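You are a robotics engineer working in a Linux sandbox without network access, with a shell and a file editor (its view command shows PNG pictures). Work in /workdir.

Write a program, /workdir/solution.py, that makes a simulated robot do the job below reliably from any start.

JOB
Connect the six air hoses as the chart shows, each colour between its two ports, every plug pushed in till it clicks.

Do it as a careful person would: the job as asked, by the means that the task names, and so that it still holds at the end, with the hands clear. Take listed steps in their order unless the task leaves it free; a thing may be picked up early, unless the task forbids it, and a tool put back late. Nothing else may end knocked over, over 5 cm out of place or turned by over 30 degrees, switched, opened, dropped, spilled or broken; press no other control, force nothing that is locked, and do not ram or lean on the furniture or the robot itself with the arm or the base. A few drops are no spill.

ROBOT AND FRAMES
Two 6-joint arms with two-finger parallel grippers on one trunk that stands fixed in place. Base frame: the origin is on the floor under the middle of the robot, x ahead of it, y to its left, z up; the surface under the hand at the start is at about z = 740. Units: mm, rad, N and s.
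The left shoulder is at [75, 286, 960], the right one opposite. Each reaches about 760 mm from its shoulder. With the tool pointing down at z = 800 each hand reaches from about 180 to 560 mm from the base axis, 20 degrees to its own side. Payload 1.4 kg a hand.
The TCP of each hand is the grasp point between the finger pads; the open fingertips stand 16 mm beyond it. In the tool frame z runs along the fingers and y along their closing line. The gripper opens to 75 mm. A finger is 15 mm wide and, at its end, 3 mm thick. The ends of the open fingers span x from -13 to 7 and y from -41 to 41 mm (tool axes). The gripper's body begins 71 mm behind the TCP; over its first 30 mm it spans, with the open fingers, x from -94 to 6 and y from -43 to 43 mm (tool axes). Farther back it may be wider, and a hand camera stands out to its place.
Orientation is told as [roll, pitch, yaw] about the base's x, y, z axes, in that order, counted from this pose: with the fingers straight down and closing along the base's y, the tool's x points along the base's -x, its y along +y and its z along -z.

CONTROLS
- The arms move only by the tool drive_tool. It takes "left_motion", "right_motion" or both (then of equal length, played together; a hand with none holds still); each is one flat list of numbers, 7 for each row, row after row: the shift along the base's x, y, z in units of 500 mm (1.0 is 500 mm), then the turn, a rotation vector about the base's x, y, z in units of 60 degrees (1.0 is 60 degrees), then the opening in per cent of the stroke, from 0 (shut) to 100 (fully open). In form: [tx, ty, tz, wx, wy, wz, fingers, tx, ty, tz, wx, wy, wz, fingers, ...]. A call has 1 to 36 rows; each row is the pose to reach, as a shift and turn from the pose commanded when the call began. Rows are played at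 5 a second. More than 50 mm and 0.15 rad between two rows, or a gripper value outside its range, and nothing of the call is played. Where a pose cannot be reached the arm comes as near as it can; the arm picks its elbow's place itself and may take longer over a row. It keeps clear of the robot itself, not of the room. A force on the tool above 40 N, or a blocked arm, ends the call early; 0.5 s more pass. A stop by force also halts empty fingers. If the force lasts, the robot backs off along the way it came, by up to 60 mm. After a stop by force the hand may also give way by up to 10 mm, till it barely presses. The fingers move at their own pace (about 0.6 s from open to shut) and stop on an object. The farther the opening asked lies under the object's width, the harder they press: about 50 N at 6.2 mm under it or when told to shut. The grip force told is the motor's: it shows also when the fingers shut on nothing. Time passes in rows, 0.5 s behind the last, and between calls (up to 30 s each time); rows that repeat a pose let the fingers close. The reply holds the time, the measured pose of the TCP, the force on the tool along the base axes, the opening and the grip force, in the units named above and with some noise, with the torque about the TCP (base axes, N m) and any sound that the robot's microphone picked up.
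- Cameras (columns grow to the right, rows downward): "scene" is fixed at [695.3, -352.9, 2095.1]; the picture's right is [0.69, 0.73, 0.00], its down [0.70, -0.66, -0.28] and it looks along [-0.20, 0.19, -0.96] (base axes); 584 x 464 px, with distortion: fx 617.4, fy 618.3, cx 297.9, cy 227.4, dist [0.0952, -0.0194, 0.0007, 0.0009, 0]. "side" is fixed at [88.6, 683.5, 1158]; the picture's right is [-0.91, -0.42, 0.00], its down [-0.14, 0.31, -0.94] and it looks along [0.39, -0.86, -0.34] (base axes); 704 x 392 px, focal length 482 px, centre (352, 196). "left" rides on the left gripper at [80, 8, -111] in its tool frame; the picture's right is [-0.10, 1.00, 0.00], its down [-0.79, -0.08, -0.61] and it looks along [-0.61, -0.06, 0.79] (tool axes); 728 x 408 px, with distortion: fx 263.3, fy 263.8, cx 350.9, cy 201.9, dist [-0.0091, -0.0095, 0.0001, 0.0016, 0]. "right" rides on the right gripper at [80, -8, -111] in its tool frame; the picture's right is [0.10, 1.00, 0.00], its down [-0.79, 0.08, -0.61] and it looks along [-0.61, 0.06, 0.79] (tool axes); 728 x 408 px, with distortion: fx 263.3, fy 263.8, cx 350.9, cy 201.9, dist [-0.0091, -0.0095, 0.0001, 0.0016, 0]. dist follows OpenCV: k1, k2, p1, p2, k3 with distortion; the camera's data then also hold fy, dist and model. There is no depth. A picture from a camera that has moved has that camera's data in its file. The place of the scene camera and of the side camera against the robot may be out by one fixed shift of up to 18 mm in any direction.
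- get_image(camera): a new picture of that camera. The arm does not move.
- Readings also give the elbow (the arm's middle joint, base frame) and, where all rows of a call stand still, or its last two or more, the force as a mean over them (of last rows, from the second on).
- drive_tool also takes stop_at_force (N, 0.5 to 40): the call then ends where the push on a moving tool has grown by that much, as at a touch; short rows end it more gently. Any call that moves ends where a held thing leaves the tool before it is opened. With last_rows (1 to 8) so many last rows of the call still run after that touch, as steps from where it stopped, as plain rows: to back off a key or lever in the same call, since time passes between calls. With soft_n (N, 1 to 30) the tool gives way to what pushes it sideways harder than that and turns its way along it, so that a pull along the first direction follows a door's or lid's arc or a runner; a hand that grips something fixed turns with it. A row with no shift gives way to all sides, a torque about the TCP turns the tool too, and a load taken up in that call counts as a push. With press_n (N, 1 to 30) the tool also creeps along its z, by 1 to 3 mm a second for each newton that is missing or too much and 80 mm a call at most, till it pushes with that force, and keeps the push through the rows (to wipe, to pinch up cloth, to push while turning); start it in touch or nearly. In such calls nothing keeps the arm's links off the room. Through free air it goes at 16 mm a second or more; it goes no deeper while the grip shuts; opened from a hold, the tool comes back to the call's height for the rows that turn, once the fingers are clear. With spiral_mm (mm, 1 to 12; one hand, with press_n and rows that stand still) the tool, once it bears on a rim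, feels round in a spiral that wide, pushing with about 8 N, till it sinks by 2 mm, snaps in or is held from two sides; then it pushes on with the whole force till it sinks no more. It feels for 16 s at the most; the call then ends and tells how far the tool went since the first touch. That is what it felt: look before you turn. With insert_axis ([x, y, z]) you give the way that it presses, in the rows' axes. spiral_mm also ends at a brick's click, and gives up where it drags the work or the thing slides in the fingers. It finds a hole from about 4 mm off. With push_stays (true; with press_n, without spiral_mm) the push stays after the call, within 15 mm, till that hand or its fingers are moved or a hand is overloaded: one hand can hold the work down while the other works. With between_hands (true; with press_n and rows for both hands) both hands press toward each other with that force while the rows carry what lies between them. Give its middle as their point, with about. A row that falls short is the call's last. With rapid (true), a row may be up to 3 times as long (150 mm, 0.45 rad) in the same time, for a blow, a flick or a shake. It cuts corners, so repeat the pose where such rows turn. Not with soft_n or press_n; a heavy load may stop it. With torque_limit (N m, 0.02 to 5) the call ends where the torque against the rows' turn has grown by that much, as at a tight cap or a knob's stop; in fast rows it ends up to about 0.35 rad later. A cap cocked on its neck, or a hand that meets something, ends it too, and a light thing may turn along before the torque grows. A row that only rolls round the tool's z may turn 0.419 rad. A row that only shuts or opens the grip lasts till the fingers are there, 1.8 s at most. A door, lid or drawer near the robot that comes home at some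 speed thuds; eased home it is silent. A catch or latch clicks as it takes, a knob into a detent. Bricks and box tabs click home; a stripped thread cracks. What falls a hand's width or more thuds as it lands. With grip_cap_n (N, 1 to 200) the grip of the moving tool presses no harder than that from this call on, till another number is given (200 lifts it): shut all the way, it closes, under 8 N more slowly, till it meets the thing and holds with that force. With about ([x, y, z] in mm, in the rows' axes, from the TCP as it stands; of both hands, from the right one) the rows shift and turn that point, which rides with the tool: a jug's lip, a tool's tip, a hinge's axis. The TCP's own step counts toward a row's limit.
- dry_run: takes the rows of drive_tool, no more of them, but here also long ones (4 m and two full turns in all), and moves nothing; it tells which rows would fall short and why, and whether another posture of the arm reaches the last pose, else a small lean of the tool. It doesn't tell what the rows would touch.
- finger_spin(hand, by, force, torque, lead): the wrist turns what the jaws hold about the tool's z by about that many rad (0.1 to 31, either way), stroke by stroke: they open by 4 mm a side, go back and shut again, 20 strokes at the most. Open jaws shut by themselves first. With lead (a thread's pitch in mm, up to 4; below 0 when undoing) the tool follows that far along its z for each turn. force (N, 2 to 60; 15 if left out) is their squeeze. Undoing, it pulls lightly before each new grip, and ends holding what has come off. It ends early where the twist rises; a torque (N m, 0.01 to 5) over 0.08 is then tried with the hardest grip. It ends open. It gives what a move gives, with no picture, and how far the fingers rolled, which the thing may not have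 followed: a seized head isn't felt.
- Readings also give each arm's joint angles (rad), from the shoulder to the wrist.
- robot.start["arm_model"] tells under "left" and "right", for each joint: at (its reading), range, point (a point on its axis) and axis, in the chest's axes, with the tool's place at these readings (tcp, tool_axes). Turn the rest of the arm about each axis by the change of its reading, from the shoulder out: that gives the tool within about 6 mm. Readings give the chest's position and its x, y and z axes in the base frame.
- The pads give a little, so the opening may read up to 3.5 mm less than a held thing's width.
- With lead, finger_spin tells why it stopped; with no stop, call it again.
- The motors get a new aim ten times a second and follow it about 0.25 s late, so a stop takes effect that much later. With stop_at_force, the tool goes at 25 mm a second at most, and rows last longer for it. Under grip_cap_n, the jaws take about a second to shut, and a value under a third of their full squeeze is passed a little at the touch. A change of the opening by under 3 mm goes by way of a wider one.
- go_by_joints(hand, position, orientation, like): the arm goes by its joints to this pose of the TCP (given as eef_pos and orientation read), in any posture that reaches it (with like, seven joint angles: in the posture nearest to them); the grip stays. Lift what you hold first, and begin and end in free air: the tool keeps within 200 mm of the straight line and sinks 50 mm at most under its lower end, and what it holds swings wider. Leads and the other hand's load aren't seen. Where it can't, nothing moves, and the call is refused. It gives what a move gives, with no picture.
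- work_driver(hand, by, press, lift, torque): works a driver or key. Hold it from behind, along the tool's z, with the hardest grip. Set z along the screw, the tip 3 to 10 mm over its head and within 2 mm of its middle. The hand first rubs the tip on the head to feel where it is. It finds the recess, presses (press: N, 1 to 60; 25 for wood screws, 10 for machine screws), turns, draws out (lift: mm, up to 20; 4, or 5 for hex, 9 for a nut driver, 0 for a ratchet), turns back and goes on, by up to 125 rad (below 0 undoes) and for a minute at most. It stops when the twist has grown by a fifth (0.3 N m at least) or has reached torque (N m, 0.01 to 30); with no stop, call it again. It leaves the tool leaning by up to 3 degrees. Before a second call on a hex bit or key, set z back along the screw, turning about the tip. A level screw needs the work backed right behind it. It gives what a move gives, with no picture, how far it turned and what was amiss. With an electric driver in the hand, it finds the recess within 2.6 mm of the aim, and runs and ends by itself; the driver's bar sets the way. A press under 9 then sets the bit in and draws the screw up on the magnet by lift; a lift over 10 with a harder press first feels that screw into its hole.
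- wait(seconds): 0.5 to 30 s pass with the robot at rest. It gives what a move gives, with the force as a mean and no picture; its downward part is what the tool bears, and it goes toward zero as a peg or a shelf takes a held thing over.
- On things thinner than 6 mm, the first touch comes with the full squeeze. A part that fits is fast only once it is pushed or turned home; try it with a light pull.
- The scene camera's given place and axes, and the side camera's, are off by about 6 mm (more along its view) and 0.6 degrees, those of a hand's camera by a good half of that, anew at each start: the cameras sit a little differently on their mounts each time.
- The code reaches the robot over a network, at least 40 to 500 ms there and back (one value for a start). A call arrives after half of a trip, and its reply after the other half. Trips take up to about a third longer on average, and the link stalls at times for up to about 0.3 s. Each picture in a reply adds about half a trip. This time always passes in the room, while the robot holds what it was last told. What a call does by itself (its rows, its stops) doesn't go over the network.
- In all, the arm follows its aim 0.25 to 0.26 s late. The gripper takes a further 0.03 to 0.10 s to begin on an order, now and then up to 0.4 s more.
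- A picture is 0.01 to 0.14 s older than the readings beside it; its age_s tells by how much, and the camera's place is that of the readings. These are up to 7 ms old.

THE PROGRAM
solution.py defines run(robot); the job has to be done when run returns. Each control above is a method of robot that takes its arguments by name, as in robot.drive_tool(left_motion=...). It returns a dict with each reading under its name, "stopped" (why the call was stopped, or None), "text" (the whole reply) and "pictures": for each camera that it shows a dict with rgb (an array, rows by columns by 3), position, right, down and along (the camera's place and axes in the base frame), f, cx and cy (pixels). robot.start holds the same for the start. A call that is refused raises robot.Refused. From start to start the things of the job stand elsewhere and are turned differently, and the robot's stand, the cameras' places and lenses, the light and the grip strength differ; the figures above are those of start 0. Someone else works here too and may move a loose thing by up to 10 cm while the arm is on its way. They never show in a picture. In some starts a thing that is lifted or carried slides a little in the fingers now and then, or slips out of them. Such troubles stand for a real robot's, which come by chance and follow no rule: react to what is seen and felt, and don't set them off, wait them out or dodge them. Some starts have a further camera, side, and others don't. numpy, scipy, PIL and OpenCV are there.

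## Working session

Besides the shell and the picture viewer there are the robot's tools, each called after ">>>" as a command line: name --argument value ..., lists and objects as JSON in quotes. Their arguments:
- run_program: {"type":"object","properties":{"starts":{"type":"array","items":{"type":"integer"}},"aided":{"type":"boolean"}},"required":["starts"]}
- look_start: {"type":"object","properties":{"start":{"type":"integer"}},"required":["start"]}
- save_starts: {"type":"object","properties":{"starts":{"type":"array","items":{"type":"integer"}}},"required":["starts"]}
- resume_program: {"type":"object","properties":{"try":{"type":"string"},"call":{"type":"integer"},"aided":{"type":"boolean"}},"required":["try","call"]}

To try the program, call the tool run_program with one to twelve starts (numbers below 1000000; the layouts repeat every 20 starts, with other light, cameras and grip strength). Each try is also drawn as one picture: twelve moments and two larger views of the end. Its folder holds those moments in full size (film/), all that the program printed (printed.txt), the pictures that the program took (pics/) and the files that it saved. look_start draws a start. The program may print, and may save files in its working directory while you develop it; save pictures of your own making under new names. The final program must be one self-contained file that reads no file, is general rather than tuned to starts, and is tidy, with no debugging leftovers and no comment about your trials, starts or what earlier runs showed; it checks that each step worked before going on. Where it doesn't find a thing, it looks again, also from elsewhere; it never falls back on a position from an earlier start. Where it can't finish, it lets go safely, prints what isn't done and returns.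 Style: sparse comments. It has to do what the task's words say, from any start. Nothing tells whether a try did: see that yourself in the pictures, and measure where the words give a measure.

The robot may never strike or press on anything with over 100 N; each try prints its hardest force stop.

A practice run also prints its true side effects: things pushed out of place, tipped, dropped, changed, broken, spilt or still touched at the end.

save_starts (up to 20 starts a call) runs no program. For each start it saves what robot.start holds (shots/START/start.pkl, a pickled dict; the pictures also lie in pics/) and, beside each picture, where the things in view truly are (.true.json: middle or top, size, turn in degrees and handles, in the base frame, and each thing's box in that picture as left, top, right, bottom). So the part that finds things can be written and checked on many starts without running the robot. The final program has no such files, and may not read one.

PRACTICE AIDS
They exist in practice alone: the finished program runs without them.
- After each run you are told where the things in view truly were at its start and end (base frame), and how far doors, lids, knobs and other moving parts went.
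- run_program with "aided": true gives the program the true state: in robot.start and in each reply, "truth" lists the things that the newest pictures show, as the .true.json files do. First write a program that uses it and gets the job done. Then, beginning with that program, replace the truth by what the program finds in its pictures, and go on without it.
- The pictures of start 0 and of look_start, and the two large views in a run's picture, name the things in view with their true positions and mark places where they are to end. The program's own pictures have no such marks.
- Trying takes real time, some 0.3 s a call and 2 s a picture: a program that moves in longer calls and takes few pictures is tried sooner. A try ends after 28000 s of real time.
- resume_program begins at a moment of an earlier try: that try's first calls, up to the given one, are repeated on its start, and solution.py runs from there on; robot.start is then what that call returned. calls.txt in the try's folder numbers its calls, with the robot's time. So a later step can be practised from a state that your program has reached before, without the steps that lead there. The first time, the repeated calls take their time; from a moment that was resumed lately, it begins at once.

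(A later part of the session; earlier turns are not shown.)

```bash
cd /workdir && cat src/a_geom.py src/b_rack.py src/c_sight.py
```

```text
"""Connects six air hoses. Places are in the rack frame: the origin is on the table under the
middle of the valve block's face, with x into the face, y to the left and z up (mm)."""
from itertools import permutations

import cv2
import numpy as np
from scipy import ndimage
from scipy.optimize import least_squares
from scipy.spatial.transform import Rotation

PORTS = {'AIR': 300, 'OUT': 235, 'IN': 155, 'P': 90, 'A': 54, 'B': 18, 'C': -18, 'D': -54, 'V': -90,
         'SHUT': -155, 'OPEN': -235, 'FEED': -300}
CHART = [('red', 'P', 'AIR'), ('blue', 'A', 'OUT'), ('black', 'B', 'IN'),
         ('blue', 'C', 'OPEN'), ('black', 'D', 'SHUT'), ('yellow', 'V', 'FEED')]
PARTNER = {port: other for _, *ports in CHART for port, other in permutations(ports)}
PORT_Z, HOLE_Z, COLLAR_X = 43.5, 45., -31.4
RADIUS, BODY, NOSE, TAIL = 7., 15., 27., 21.
DOWN = np.diag([-1., 1., -1.])
EX, EY, EZ = np.eye(3)


def rot(vector):
    return Rotation.from_rotvec(vector).as_matrix()


def turn_of(matrix):
    return Rotation.from_matrix(matrix).as_rotvec()


def unit(vector):
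    return vector / np.linalg.norm(vector, axis=-1, keepdims=True)


def skew(v):
    return np.array([[0, -v[2], v[1]], [v[2], 0, -v[0]], [-v[1], v[0], 0]])


def mesh(*axes):
    return np.stack(np.meshgrid(*axes, indexing='ij'), -1)


def peak(score):
    """Value, column and row of a map's maximum, to a fraction of a cell; None at the rim."""
    _, value, _, (u, v) = cv2.minMaxLoc(score)
    if not (0 < u < score.shape[1] - 1 and 0 < v < score.shape[0] - 1):
        return None
    return value, u + vertex(*score[v, u - 1:u + 2]), v + vertex(*score[v - 1:v + 2, u])


def vertex(a, b, c):
    return float((a - c) / (2 * min(a - 2 * b + c, -1e-9)))


class View:
    """A picture with its camera's place p and axes R (columns: right, down, along)."""

    def __init__(self, picture):
        self.rgb = picture['rgb'].astype(np.float32)
        self.p = np.array(picture['position'], float)
        u, _, vt = np.linalg.svd(np.array([picture[k] for k in ('right', 'down', 'along')], float).T)
        self.R = u @ vt
        self.K = np.array([[picture['f'], 0, picture['cx']], [0, picture.get('fy', picture['f']), picture['cy']],
                           [0, 0, 1.]])
        self.dist = np.array(picture.get('dist', np.zeros(5)), float)

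    def pixels(self, q):
        depth = np.maximum(q[..., 2], 1e-3)
        x, y = q[..., 0] / depth, q[..., 1] / depth
        k1, k2, p1, p2, k3 = self.dist
        r2 = np.minimum(x * x + y * y, 3.2)
        gain = 1 + r2 * (k1 + r2 * (k2 + r2 * k3))
        far = np.where(r2 < 3.2, 1., 0.)
        u = x * gain + far * (2 * p1 * x * y + p2 * (r2 + 2 * x * x))
        v = y * gain + far * (p1 * (r2 + 2 * y * y) + 2 * p2 * x * y)
        return np.stack([self.K[0, 0] * u + self.K[0, 2], self.K[1, 1] * v + self.K[1, 2]], -1)

    def project(self, points):
        return self.pixels((np.asarray(points, float) - self.p) @ self.R)

    def rays(self, uv):
        flat = cv2.undistortPoints(np.asarray(uv, float).reshape(-1, 1, 2), self.K, self.dist).reshape(-1, 2)
        return np.c_[flat, np.ones(len(flat))] @ self.R.T

    def inside(self, uv, margin=0):
        h, w = self.rgb.shape[:2]
        return (uv[..., 0] > margin) & (uv[..., 0] < w - 1 - margin) & (uv[..., 1] > margin) & (uv[..., 1] < h - 1 - margin)

    def sample(self, uv, image=None):
        image = self.rgb if image is None else image
        flat = np.clip(uv, -50, 2000).astype(np.float32).reshape(-1, 2)
        grid = np.pad(flat, ((0, -len(flat) % 256), (0, 0))).reshape(-1, 256, 2)
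        out = cv2.remap(image, grid, None, cv2.INTER_LINEAR)
        return out.reshape((-1,) + image.shape[2:])[:len(flat)].reshape(uv.shape[:-1] + image.shape[2:])

    def grid(self, corner, across, down, width, height):
        u, v = np.meshgrid(np.arange(width), np.arange(height))
        return self.project(np.asarray(corner, float) + u[..., None] * across + v[..., None] * down)

    def face(self, y, z, half_w, half_h, scale, x=0.):
        """The upright plane at x round (y, z), seen square on, with scale cells to the mm."""
        return self.sample(self.grid([x, y + half_w, z + half_h], -EY / scale, -EZ / scale,
                                     int(2 * half_w * scale) + 1, int(2 * half_h * scale) + 1))


GREY, BLUE, GREEN, YELLOW = (105, 103, 92), (35, 75, 120), (40, 85, 45), (165, 142, 20)
BLOCKS = [('SUPPLY', 300, 50, 47, GREY), ('PUSHER', 195, 112, 53, BLUE), ('VALVES', 0, 220, 53, GREY),
          ('GATE', -195, 112, 34.5, GREEN), ('VACUUM', -300, 50, 47.5, YELLOW)]
LETTERING = {'AIR': (23, 9), 'OUT': (26, 8.6), 'IN': (12.3, 9), 'P': (7.7, 9), 'A': (9.2, 9), 'B': (8.3, 9),
             'C': (9, 9.2), 'D': (8.5, 9), 'V': (9, 9), 'SHUT': (25.5, 7), 'OPEN': (25.7, 7), 'FEED': (25.5, 7.4)}
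LABEL_Z, PLATE_Z = PORT_Z + 21, PORT_Z - 27.2
DOT_X, DOT_Z, FOOT_X = 19.3, 97.3, -5.


def paint_rack():
    """The rack's front at 4 cells to the mm, from y = 340 and z = 90."""
    y, z = np.meshgrid(340 - np.arange(2721) / 4, 90 - np.arange(361) / 4)
    front = np.zeros(y.shape + (3,), np.float32) + 90

    def box(yc, zc, w, h):
        return (abs(y - yc) <= w / 2) & (abs(z - zc) <= h / 2)

    def write(text, yc, zc, w, h, colour):
        ink = np.zeros((140, 110 * len(text)), np.uint8)
        cv2.putText(ink, text, (10, 115), cv2.FONT_HERSHEY_SIMPLEX, 4, 255, 16)
        left, top, cols, rows = cv2.boundingRect(ink)
        area = box(yc, zc, w, h)
        ink = cv2.resize(ink[top:top + rows, left:left + cols], (area.any(0).sum(), area.any(1).sum()),
                         interpolation=cv2.INTER_AREA).reshape(-1, 1) / 255
        front[area] = front[area] * (1 - ink) + ink * colour

    for name, yc, width, plate, colour in BLOCKS:
        front[box(yc, 40, width, 68)] = colour
        front[box(yc, PLATE_Z, plate, 11.5)] = 28
        write(name, yc, PLATE_Z, plate - 5, 7.3, 105)
    for name, yc in PORTS.items():
        front[box(yc, LABEL_Z, 30, 13.2)] = (120, 117, 106) if len(name) == 1 else (135, 132, 120)
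        write(name, yc, LABEL_Z, *LETTERING[name], 25)
        radius = np.hypot(y - yc, z - PORT_Z)
        front[(radius > 7.7) & (radius < 10.5)] = (140, 112, 50)
        front[radius < 4] = 42
    return cv2.GaussianBlur(front, (0, 0), 2.6)


class Rack:
    """Finds where a hand camera stands from the rings, labels, valve dots and feet of the rack."""

    def __init__(self):
        front = paint_rack()
        spots = [(name, y, PORT_Z, 12, 12) for name, y in PORTS.items()]
        spots += [(None, y, LABEL_Z, *((8, 6) if len(name) == 1 else (15, 8))) for name, y in PORTS.items()]
        spots += [(None, y, PLATE_Z, int(plate / 2) + 2, 8) for _, y, _, plate, _ in BLOCKS]
        self.marks = []
        for port, y, z, w, h in spots:
            patch = cv2.getRectSubPix(front, (8 * w + 1, 8 * h + 1), ((340 - y) * 4., (90 - z) * 4.))
            self.marks.append((port, y, z, w, h, {1: patch[::4, ::4].copy(), 2: patch[::2, ::2].copy()}))
        self.filled = set()

    def visible(self):
        return [m for m in self.marks if m[0] not in self.filled]

    def bareness(self, views, port):
        """How well the port's ring and hole show where a seated plug would hide them; 0 if out of sight."""
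        _, yc, zc, w, h, patch = next(mark for mark in self.marks if mark[0] == port)
        y, z = np.meshgrid(np.arange(w, -w - .1, -.5), np.arange(h, -h - .1, -.5) + zc - HOLE_Z)
        matches = []
        for view in views:
            uv = view.project([[0, yc + 9, zc], [0, yc - 9, zc], [0, yc, zc - 10]])
            if view.placed and abs(view.p[1] - yc) < 260 and view.inside(uv, 4).all() and view.sample(uv, view.free).min() > .9:
                lean = (view.p[1:] - [yc, HOLE_Z]) / view.p[0]
                hidden = np.min([np.hypot(y - x * lean[0], z - x * lean[1]) for x in range(1, 28, 2)], 0) < RADIUS - 1.5
                seen, drawn = (a[hidden] - a[hidden].mean(0) for a in (view.face(yc, zc, w, h, 2), patch[2]))
                matches.append((seen * drawn).sum() / np.sqrt(((seen ** 2 + 9).sum()) * (drawn ** 2).sum()))
        return max(matches, default=0)

    def vote(self, view, reach):
        """Shifts and rolls the camera to where most marks match; reach is how far off it may be."""
        side, up = int(reach) + 8, int(min(reach, 45)) + 8
        scales = np.arange(.84, 1.2, .04) if reach > 60 else np.arange(.96, 1.05, .04) if reach > 15 else [1.]
        rolls = np.arange(-.09, .1, .03) if reach > 60 else [-.03, 0., .03] if reach > 15 else [0.]
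        pad_w, pad_h = (110, 55) if reach > 60 else (25, 15) if reach > 15 else (0, 0)
        maps = []
        for _, y, z, w, h, patch in self.visible():
            if abs(y - view.p[1]) < 300 + reach:
                seen = view.face(y, z, w + side + pad_w, h + up + pad_h, 1)
                score = cv2.matchTemplate(seen + np.random.rand(*seen.shape).astype(np.float32), patch[1],
                                          cv2.TM_CCOEFF_NORMED)
                score = np.clip(score - .45, 0, 1)
                maps.append((y - view.p[1], z - PORT_Z, cv2.GaussianBlur(cv2.dilate(score, np.ones((5, 7))), (0, 0), 1.5)))
        best = (0, 0, 0, 1, 0)
        for scale in scales:
            for roll in rolls:
                total = np.zeros((2 * up + 1, 2 * side + 1), np.float32)
                for y, z, score in maps:
                    u = int(np.clip(round(pad_w - (scale - 1) * y + roll * z), 0, 2 * pad_w))
                    v = int(np.clip(round(pad_h - (scale - 1) * z - roll * y), 0, 2 * pad_h))
                    total += score[v:v + 2 * up + 1, u:u + 2 * side + 1]
                _, value, _, (u, v) = cv2.minMaxLoc(total)
                best = max(best, (value, side - u, up - v, scale, roll))
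        value, dy, dz, scale, roll = best
        if value > .5:
            seen = np.array([0, view.p[1] + dy, PORT_Z + dz])
            back = rot(-roll * EX)
            view.p = np.array([0, view.p[1], PORT_Z]) + back @ (view.p - seen) / scale
            view.R = back @ view.R

    def measure(self, view, reach):
        """Marks found within reach of where they should show: points, pixels and weights."""
        found = []
        for port, y, z, w, h, patch in self.visible():
            corners = view.project([[0, y + w, z], [0, y - w, z]])
            if not view.inside(corners, 2).all() or np.linalg.norm(corners[0] - corners[1]) < .9 * w:
                continue
            hit = peak(cv2.matchTemplate(view.face(y, z, w + reach, h + reach, 2), patch[2], cv2.TM_CCOEFF_NORMED))
            if hit and hit[0] > .62:
                weight = (5 if port else 2.5) * min(1, .3 + (hit[0] - .62) * 3.5)
                found.append(([0, y, z], view.project([0, y + reach - hit[1] / 2, z + reach - hit[2] / 2]),
                              np.eye(2) * weight))
        if reach > 4:
            return found
        orange = cv2.GaussianBlur(view.rgb[..., 0] - 1.3 * view.rgb[..., 1], (0, 0), 1)
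        for name, y in PORTS.items():
            uv = view.project([DOT_X, y, DOT_Z])
            if len(name) == 1 and view.inside(uv, 7):
                u, v = np.round(uv).astype(int)
                hit = peak(orange[v - 5:v + 6, u - 5:u + 6].copy())
                if hit and hit[0] > 12:
                    found.append(([DOT_X, y, DOT_Z], [u - 5 + hit[1], v - 5 + hit[2]], np.eye(2) * 2.5))
        for y in (300, 225, 165, 80, 27, -27, -80, -165, -225, -300):
            ends = view.project([[FOOT_X, y + 12, 0], [FOOT_X, y - 12, 0]])
            if not view.inside(ends, 6).all():
                continue
            strip = np.median(view.face(y, 0, 12, 5, 2, FOOT_X).sum(2), 1)
            slope = ndimage.gaussian_filter1d(strip, 1, order=1)
            k = 3 + np.argmax(slope[3:-3])
            if strip[-3] > 1.8 * strip[2:6].min() + 10 and slope[k] >= slope[k - 1:k + 2].max():
                along = unit(ends[0] - ends[1])
                found.append(([FOOT_X, y, 0], view.project([FOOT_X, y, 5 - (k + vertex(*slope[k - 1:k + 2])) / 2]),
                              np.array([[along[1], -along[0]], [0, 0]]) * 2.5))
        return found

    def locate(self, view, spread, reach):
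        """Corrects the view's pose, given its covariance (shift, turn); gives the picture's information."""
        p0, R0 = view.p.copy(), view.R.copy()
        prior = np.linalg.cholesky(np.linalg.inv(spread)).T
        self.vote(view, reach)
        change = np.r_[view.p - p0, turn_of(view.R @ R0.T)]
        for window in (9, 6, 3, 3) if reach > 15 else (5, 3):
            found = self.measure(view, window)
            if len(found) < 2:
                break
            points, seen, weights = (np.array(a, float) for a in zip(*found))

            def misses(d):
                return np.einsum('nij,nj->ni', weights, view.pixels((points - p0 - d[:3]) @ rot(d[3:]) @ R0) - seen)

            for soft in (6, 2):
                gain = 1 / np.sqrt(1 + (misses(change) ** 2).sum(1, keepdims=True) / (soft * window / 2) ** 2)
                change = least_squares(lambda d: np.r_[(misses(d) * gain).ravel(), prior @ d], change, method='lm').x
            good = np.linalg.norm(misses(change), axis=1) < 3.5
            view.p, view.R = p0 + change[:3], rot(change[3:]) @ R0
        else:
            if good.sum() >= (15 if reach > 60 else 10 if reach > 15 else 5) and good.mean() > .5:
                fit = least_squares(lambda d: np.r_[misses(d)[good].ravel(), prior @ d], change, method='lm')
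                view.p, view.R = p0 + fit.x[:3], rot(fit.x[3:]) @ R0
                view.marks = points[good], seen[good], weights[good]
                return fit.jac[:-6].T @ fit.jac[:-6]
        view.p, view.R, view.marks = p0, R0, None
        return None


COLOURS = ('red', 'blue', 'black', 'yellow')
FINGER_TIP = np.array([6., 1.6, 15.5])
FINGER = [np.array([[7, 0, 16], [7, 3, 16], [-9, 0, 16], [-9, 3, 16], [7, 0, -15], [7, 8.5, -15], [-32, 0, -15]]),
          np.array([[7, 0, -15], [7, 8.5, -15], [-32, 0, -15], [7, 0, -50], [7, 23, -50], [-58, 0, -48]]),
          np.array([[7, 0, -50], [7, 23, -50], [-58, 0, -48], [-94, 0, -56], [7, 25, -80], [7, 0, -80], [-94, 25, -80]])]


def finger_tips(view, mount):
    """Sides (+1, -1) and pixels of the fingertips that show clearly against a light ground."""
    tips = []
    for side in (1, -1):
        corner = view.p + view.axes @ ([FINGER_TIP[0], side * view.width / 2 + 12, -2] - mount)
        across, down = -view.axes[:, 1] / 5, view.axes[:, 2] / 5
        light = view.sample(view.grid(corner, across, down, 121, 161)).max(2)
        dark, ground = np.percentile(light, 3), np.median(light[-40:])
        parts, _ = ndimage.label(light < (dark + ground) / 2)
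        top = np.bincount(parts[10, 25:96], minlength=2)[1:]
        if ground < 1.5 * dark or not top.any():
            continue
        finger = parts == top.argmax() + 1
        row = np.flatnonzero(finger.sum(1) >= 4).max()
        if 25 < row < 150 and 2.2 < finger[row - 9:row - 3].sum() / 30 < 4.2:
            column = np.nonzero(finger[row - 6:row + 1])[1].mean()
            tips.append((side, view.project(corner + column * across + (row + .5) * down)))
    return tips


def paint_colours(view):
    """Adds maps of each hose colour, of brass, and of what the fingers leave free."""
    free = np.ones(view.rgb.shape[:2], np.uint8)
    for side in (1, -1):
        for part in FINGER:
            uv = view.project(view.tcp + ((part + [0, view.width / 2, 0]) * [1, side, 1]) @ view.axes.T)
            cv2.fillConvexPoly(free, cv2.convexHull(np.round(uv).astype(np.int32)), 0)
    view.free = cv2.erode(free, np.ones((4, 4))).astype(np.float32)
    smooth = cv2.GaussianBlur(view.rgb, (0, 0), .7)
    uv = view.grid([-15, 480, 0], -8 * EY, -6 * EX, 121, 40)
    table = view.sample(uv, smooth)[view.inside(uv) & (view.sample(uv, view.free) > .9)]
    table = table[table.min(1) > .55 * table.max(1)]
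    if len(table) < 20:
        table = smooth.reshape(-1, 3)
    table = np.median(table[table.sum(1) >= np.median(table.sum(1))], 0)
    r, g, b = np.moveaxis(smooth / table, 2, 0)
    ground = cv2.morphologyEx(cv2.resize(np.minimum(r, b), None, fx=.25, fy=.25, interpolation=cv2.INTER_AREA),
                              cv2.MORPH_CLOSE, np.ones((15, 15)))
    ground = cv2.resize(cv2.GaussianBlur(np.clip(ground, .55, 1.15), (0, 0), 2), r.shape[::-1])
    maps = {'red': (r - np.maximum(g, b)) / (r + .1), 'blue': (b - r) / (b + .1),
            'yellow': (np.minimum(r, g) - b) / (g + .1)}
    maps = {k: np.clip((m - .12) / .42, 0, 1) for k, m in maps.items()}
    maps['brass'] = np.clip(((np.minimum(r, 1.25 * g) - b) / (r + .1) - .1) / .33, 0, 1)
    tinted = np.maximum.reduce([maps['red'], maps['blue'], maps['brass']])
    maps['black'] = np.clip((.68 - np.maximum.reduce([r, g, b]) / ground) / .28, 0, 1) * (1 - tinted)
    maps['light'] = g / ground
    for colour in COLOURS:
        maps['not ' + colour] = np.maximum.reduce([maps[other] for other in COLOURS if other != colour])
    view.maps = {k: m.astype(np.float32) for k, m in maps.items()}
    return view


def heading(yaw, tilt=0.):
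    return np.stack(np.broadcast_arrays(np.cos(yaw) * np.cos(tilt), np.sin(yaw) * np.cos(tilt), np.sin(tilt)), -1)


def plug_probes():
    """Rows of: along, sideways, shift by the slant of view, part (body, brass, collar), wanted, weight."""
    rows = [(s, w, 0, 0, 1, 1.) for s in (-8, -2, 4, 10) for w in (-5.3, 0, 5.3)]
    rows += [(s, w, 0, 0, 0, 1.) for s in (-10, -3, 4, 11) for w in (-8.7, 8.7)]
    for w in (-4.5, 0, 4.5):
        bulge = np.sqrt(RADIUS ** 2 - w * w)
        rows += [(BODY - 1.8, w, bulge, 0, 1, 1.), (-BODY + 1.8, w, 4.5 if w == 0 else 0, 0, 1, .7)]
    rows += [(BODY + 3, w, 5, 0, 0, 1.5) for w in (-5.5, 5.5)]
    rows += [(BODY + 2, 0, RADIUS, 1, 1, 2.5), (NOSE - 2, 0, 1, 1, 1, 2.5), (NOSE + 3, 0, 2, 1, 0, 1.5)]
    rows += [(-BODY - 2.5, w, 3, 2, 0, 1.5) for w in (-1.3, 1.3)]
    rows += [(s, 0, 0, 0, 1, 1.2) for s in (-TAIL - 3, -TAIL - 8)]
    rows += [(-TAIL - 2, w, -4, 0, 0, 1.) for w in (-6, 6)]
    return np.array(rows, float).T


PROBES, TILT_BIAS = plug_probes(), .045


def plug_fit(view, colour, poses, excuse):
    """Evidence and weight of evidence for plugs at poses (x, y, z of the body's middle, yaw, tilt).
    Parts behind hoses of other colours are excused by the given share."""
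    along, sideways, slant, part, wanted, weight = PROBES
    axis = heading(poses[:, 3], poses[:, 4] - TILT_BIAS)
    ray = unit(poses[:, :3] - view.p)
    side = np.cross(axis, ray)
    sine = np.maximum(np.linalg.norm(side, axis=1, keepdims=True), .3)
    lean = (axis * ray).sum(1, keepdims=True) / sine
    reach = along + slant * np.maximum(lean, 0)
    uv = view.project(poses[:, None, :3] + reach[..., None] * axis[:, None] + sideways[:, None] * (side / sine)[:, None])
    value = view.sample(uv, view.maps[colour])
    value[:, part == 1] = view.sample(uv[:, part == 1], view.maps['brass'])
    weights = weight * view.sample(uv, view.free) * view.inside(uv)
    weights[:, (part == 1) & (wanted == 1)] *= np.clip((2.3 - lean) / .8, 0, 1)
    if excuse:
        weights *= 1 - excuse * wanted * view.sample(uv, view.maps['not ' + colour]) * (1 - value)
    return (weights * np.where(wanted, 2 * value - 1, 1 - 2 * value)).sum(1), weights.sum(1)


def plug_score(views, colour, poses, excuse=0.):
    fits = np.array([plug_fit(view, colour, poses, excuse) for view in views])
    return fits[:, 0].sum(0) / (fits[:, 1].sum(0) + 6)


class Plug:
    """A plug or, with no score, the piece of its hose that lies so far behind it."""

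    def __init__(self, colour, pose, score=1., behind=0.):
        pose = np.array(pose, float)
        if pose[2] < RADIUS + 1 and abs(pose[4]) < .1:
            pose[2], pose[4] = RADIUS, 0
        self.colour, self.pose, self.score, self.behind = colour, pose, score, behind
        self.p, self.axis = pose[:3], heading(pose[3], pose[4])

    def at(self, along):
        return self.p + np.multiply.outer(along, self.axis)


def seated(port, out=0.):
    return Plug(next(line[0] for line in CHART if port in line), [-BODY - .5 - out, PORTS[port], HOLE_Z, 0, 0])


def standing_out(views, port):
    """How far the port's plug stands out, told by its pale collar, and how clearly that shows."""
    out, aside, home = np.arange(-3, 11, .25), np.arange(-3, 3.1, .5), np.array([COLLAR_X, PORTS[port], HOLE_Z])
    total, weight = np.zeros((len(out), len(aside))), .01
    for view in views:
        ray = home - view.p
        facing = -unit(ray * [0, 1, 1])
        probes = np.array([x * EX + w * np.cross(EX, facing) for x in (0, -6, 6) for w in (-1.8, 0, 1.8)])
        uv = view.project(home + 4 * facing + mesh(-out, aside, [0])[:, :, 0] + probes[:, None, None])
        if view.placed and (view.sample(uv, view.free) * view.inside(uv)).min() > .9:
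            pale = view.sample(uv).min(-1).reshape(3, 3, *total.shape).mean(1)
            share = (400 * np.linalg.norm(ray[1:]) / (ray @ ray)) ** 2
            total, weight = total + share * (pale[0] - pale[1:].max(0)) / (pale.mean() + 1), weight + share
    score = (ndimage.gaussian_filter1d(total / weight, 6, 0, mode='nearest') - .01 * aside ** 2).max(1)
    return out[score.argmax()], score.max()


def fit_plug(views, colour, pose, spread, excuse=.4):
    """The best plug near the given pose; spread tells how far each of its numbers may be off."""
    draw = np.random.default_rng(0)
    mean, shape = np.array(pose, float), np.diag(spread) * .8
    for _ in range(7):
        poses = mean + draw.normal(size=(260, 5)) @ shape
        poses[:, 2] = np.maximum(poses[:, 2], RADIUS - .7)
        cost = .004 * (((poses - pose) / spread) ** 2).sum(1)
        cost += .004 * np.maximum(RADIUS - 1 - poses[:, 2] + BODY * abs(poses[:, 4]), 0) ** 2
        cost += .03 * np.tanh((poses[:, 2] - RADIUS) / 4) ** 2 + .03 * np.tanh(poses[:, 4] / .15) ** 2
        best = poses[np.argsort(cost - plug_score(views, colour, poses, excuse))[:30]]
        mean = best.mean(0)
        shape = np.linalg.cholesky(1.6 * np.cov(best.T) + 1e-3 * np.diag(spread) ** 2).T
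    return Plug(colour, mean, plug_score(views, colour, mean[None], excuse)[0])


def find_plugs(views, colours=COLOURS):
    """Loose plugs on the table before the rack, best first."""
    plugs = []
    disc = cv2.getStructuringElement(cv2.MORPH_ELLIPSE, (5, 5)).astype(np.float32)
    yaws = np.radians(np.arange(-180, 180, 12))
    for colour in colours:
        starts = []
        for view in views:
            uv = view.grid([-14, view.p[1] + 380, RADIUS], -2 * EY, -2 * EX, 381, 116)
            thick = cv2.filter2D(view.sample(uv, view.maps[colour] * view.free), -1, disc / disc.sum())
            bare = cv2.blur(view.sample(uv, (view.maps['light'] > .75).astype(np.float32)), (25, 25))
            rows, columns = np.nonzero((thick > .8) & (bare > .2) & (abs(view.p[1] + 380 - 2 * np.arange(381)) < 500))
            if not len(rows):
                continue
            poses = np.zeros((len(rows), len(yaws), 5))
            poses[..., 0], poses[..., 1] = (-14 - 2 * rows)[:, None], (view.p[1] + 380 - 2 * columns)[:, None]
            poses[..., 2], poses[..., 3] = RADIUS, yaws
            poses = poses.reshape(-1, 5)
            scores = np.concatenate([plug_score([view], colour, poses[k:k + 2000]) for k in range(0, len(poses), 2000)])
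            for _ in range(8):
                k = scores.argmax()
                if scores[k] < .38:
                    break
                starts.append((scores[k], view, poses[k]))
                scores[(np.linalg.norm(poses[:, :2] - poses[k, :2], axis=1) < 12) & (np.cos(poses[:, 3] - poses[k, 3]) > .6)] = -1
        found = []
        for _, view, pose in sorted(starts, key=lambda s: -s[0]):
            raised = np.tile(pose, (20, 1))
            raised[:, :3] += np.outer(np.arange(20) * 2.5, (view.p - pose[:3]) / (view.p[2] - RADIUS))
            pose = raised[np.argmax(plug_score(views, colour, raised) - .004 * np.arange(20))]
            if not any(np.linalg.norm(p.p - pose[:3]) < 5 and p.axis @ heading(pose[3]) > .9 for p in found):
                found.append(fit_plug(views, colour, pose, [3, 3, 3, .15, .1 + (pose[2] - RADIUS) / 150]))
        plugs += found
    kept = []
    for plug in sorted(plugs, key=lambda p: -p.score):
        if plug.score > .35 and not any(p.colour == plug.colour and np.linalg.norm(p.p - plug.p) < 11.5 for p in kept):
            kept.append(plug)
    return kept
```

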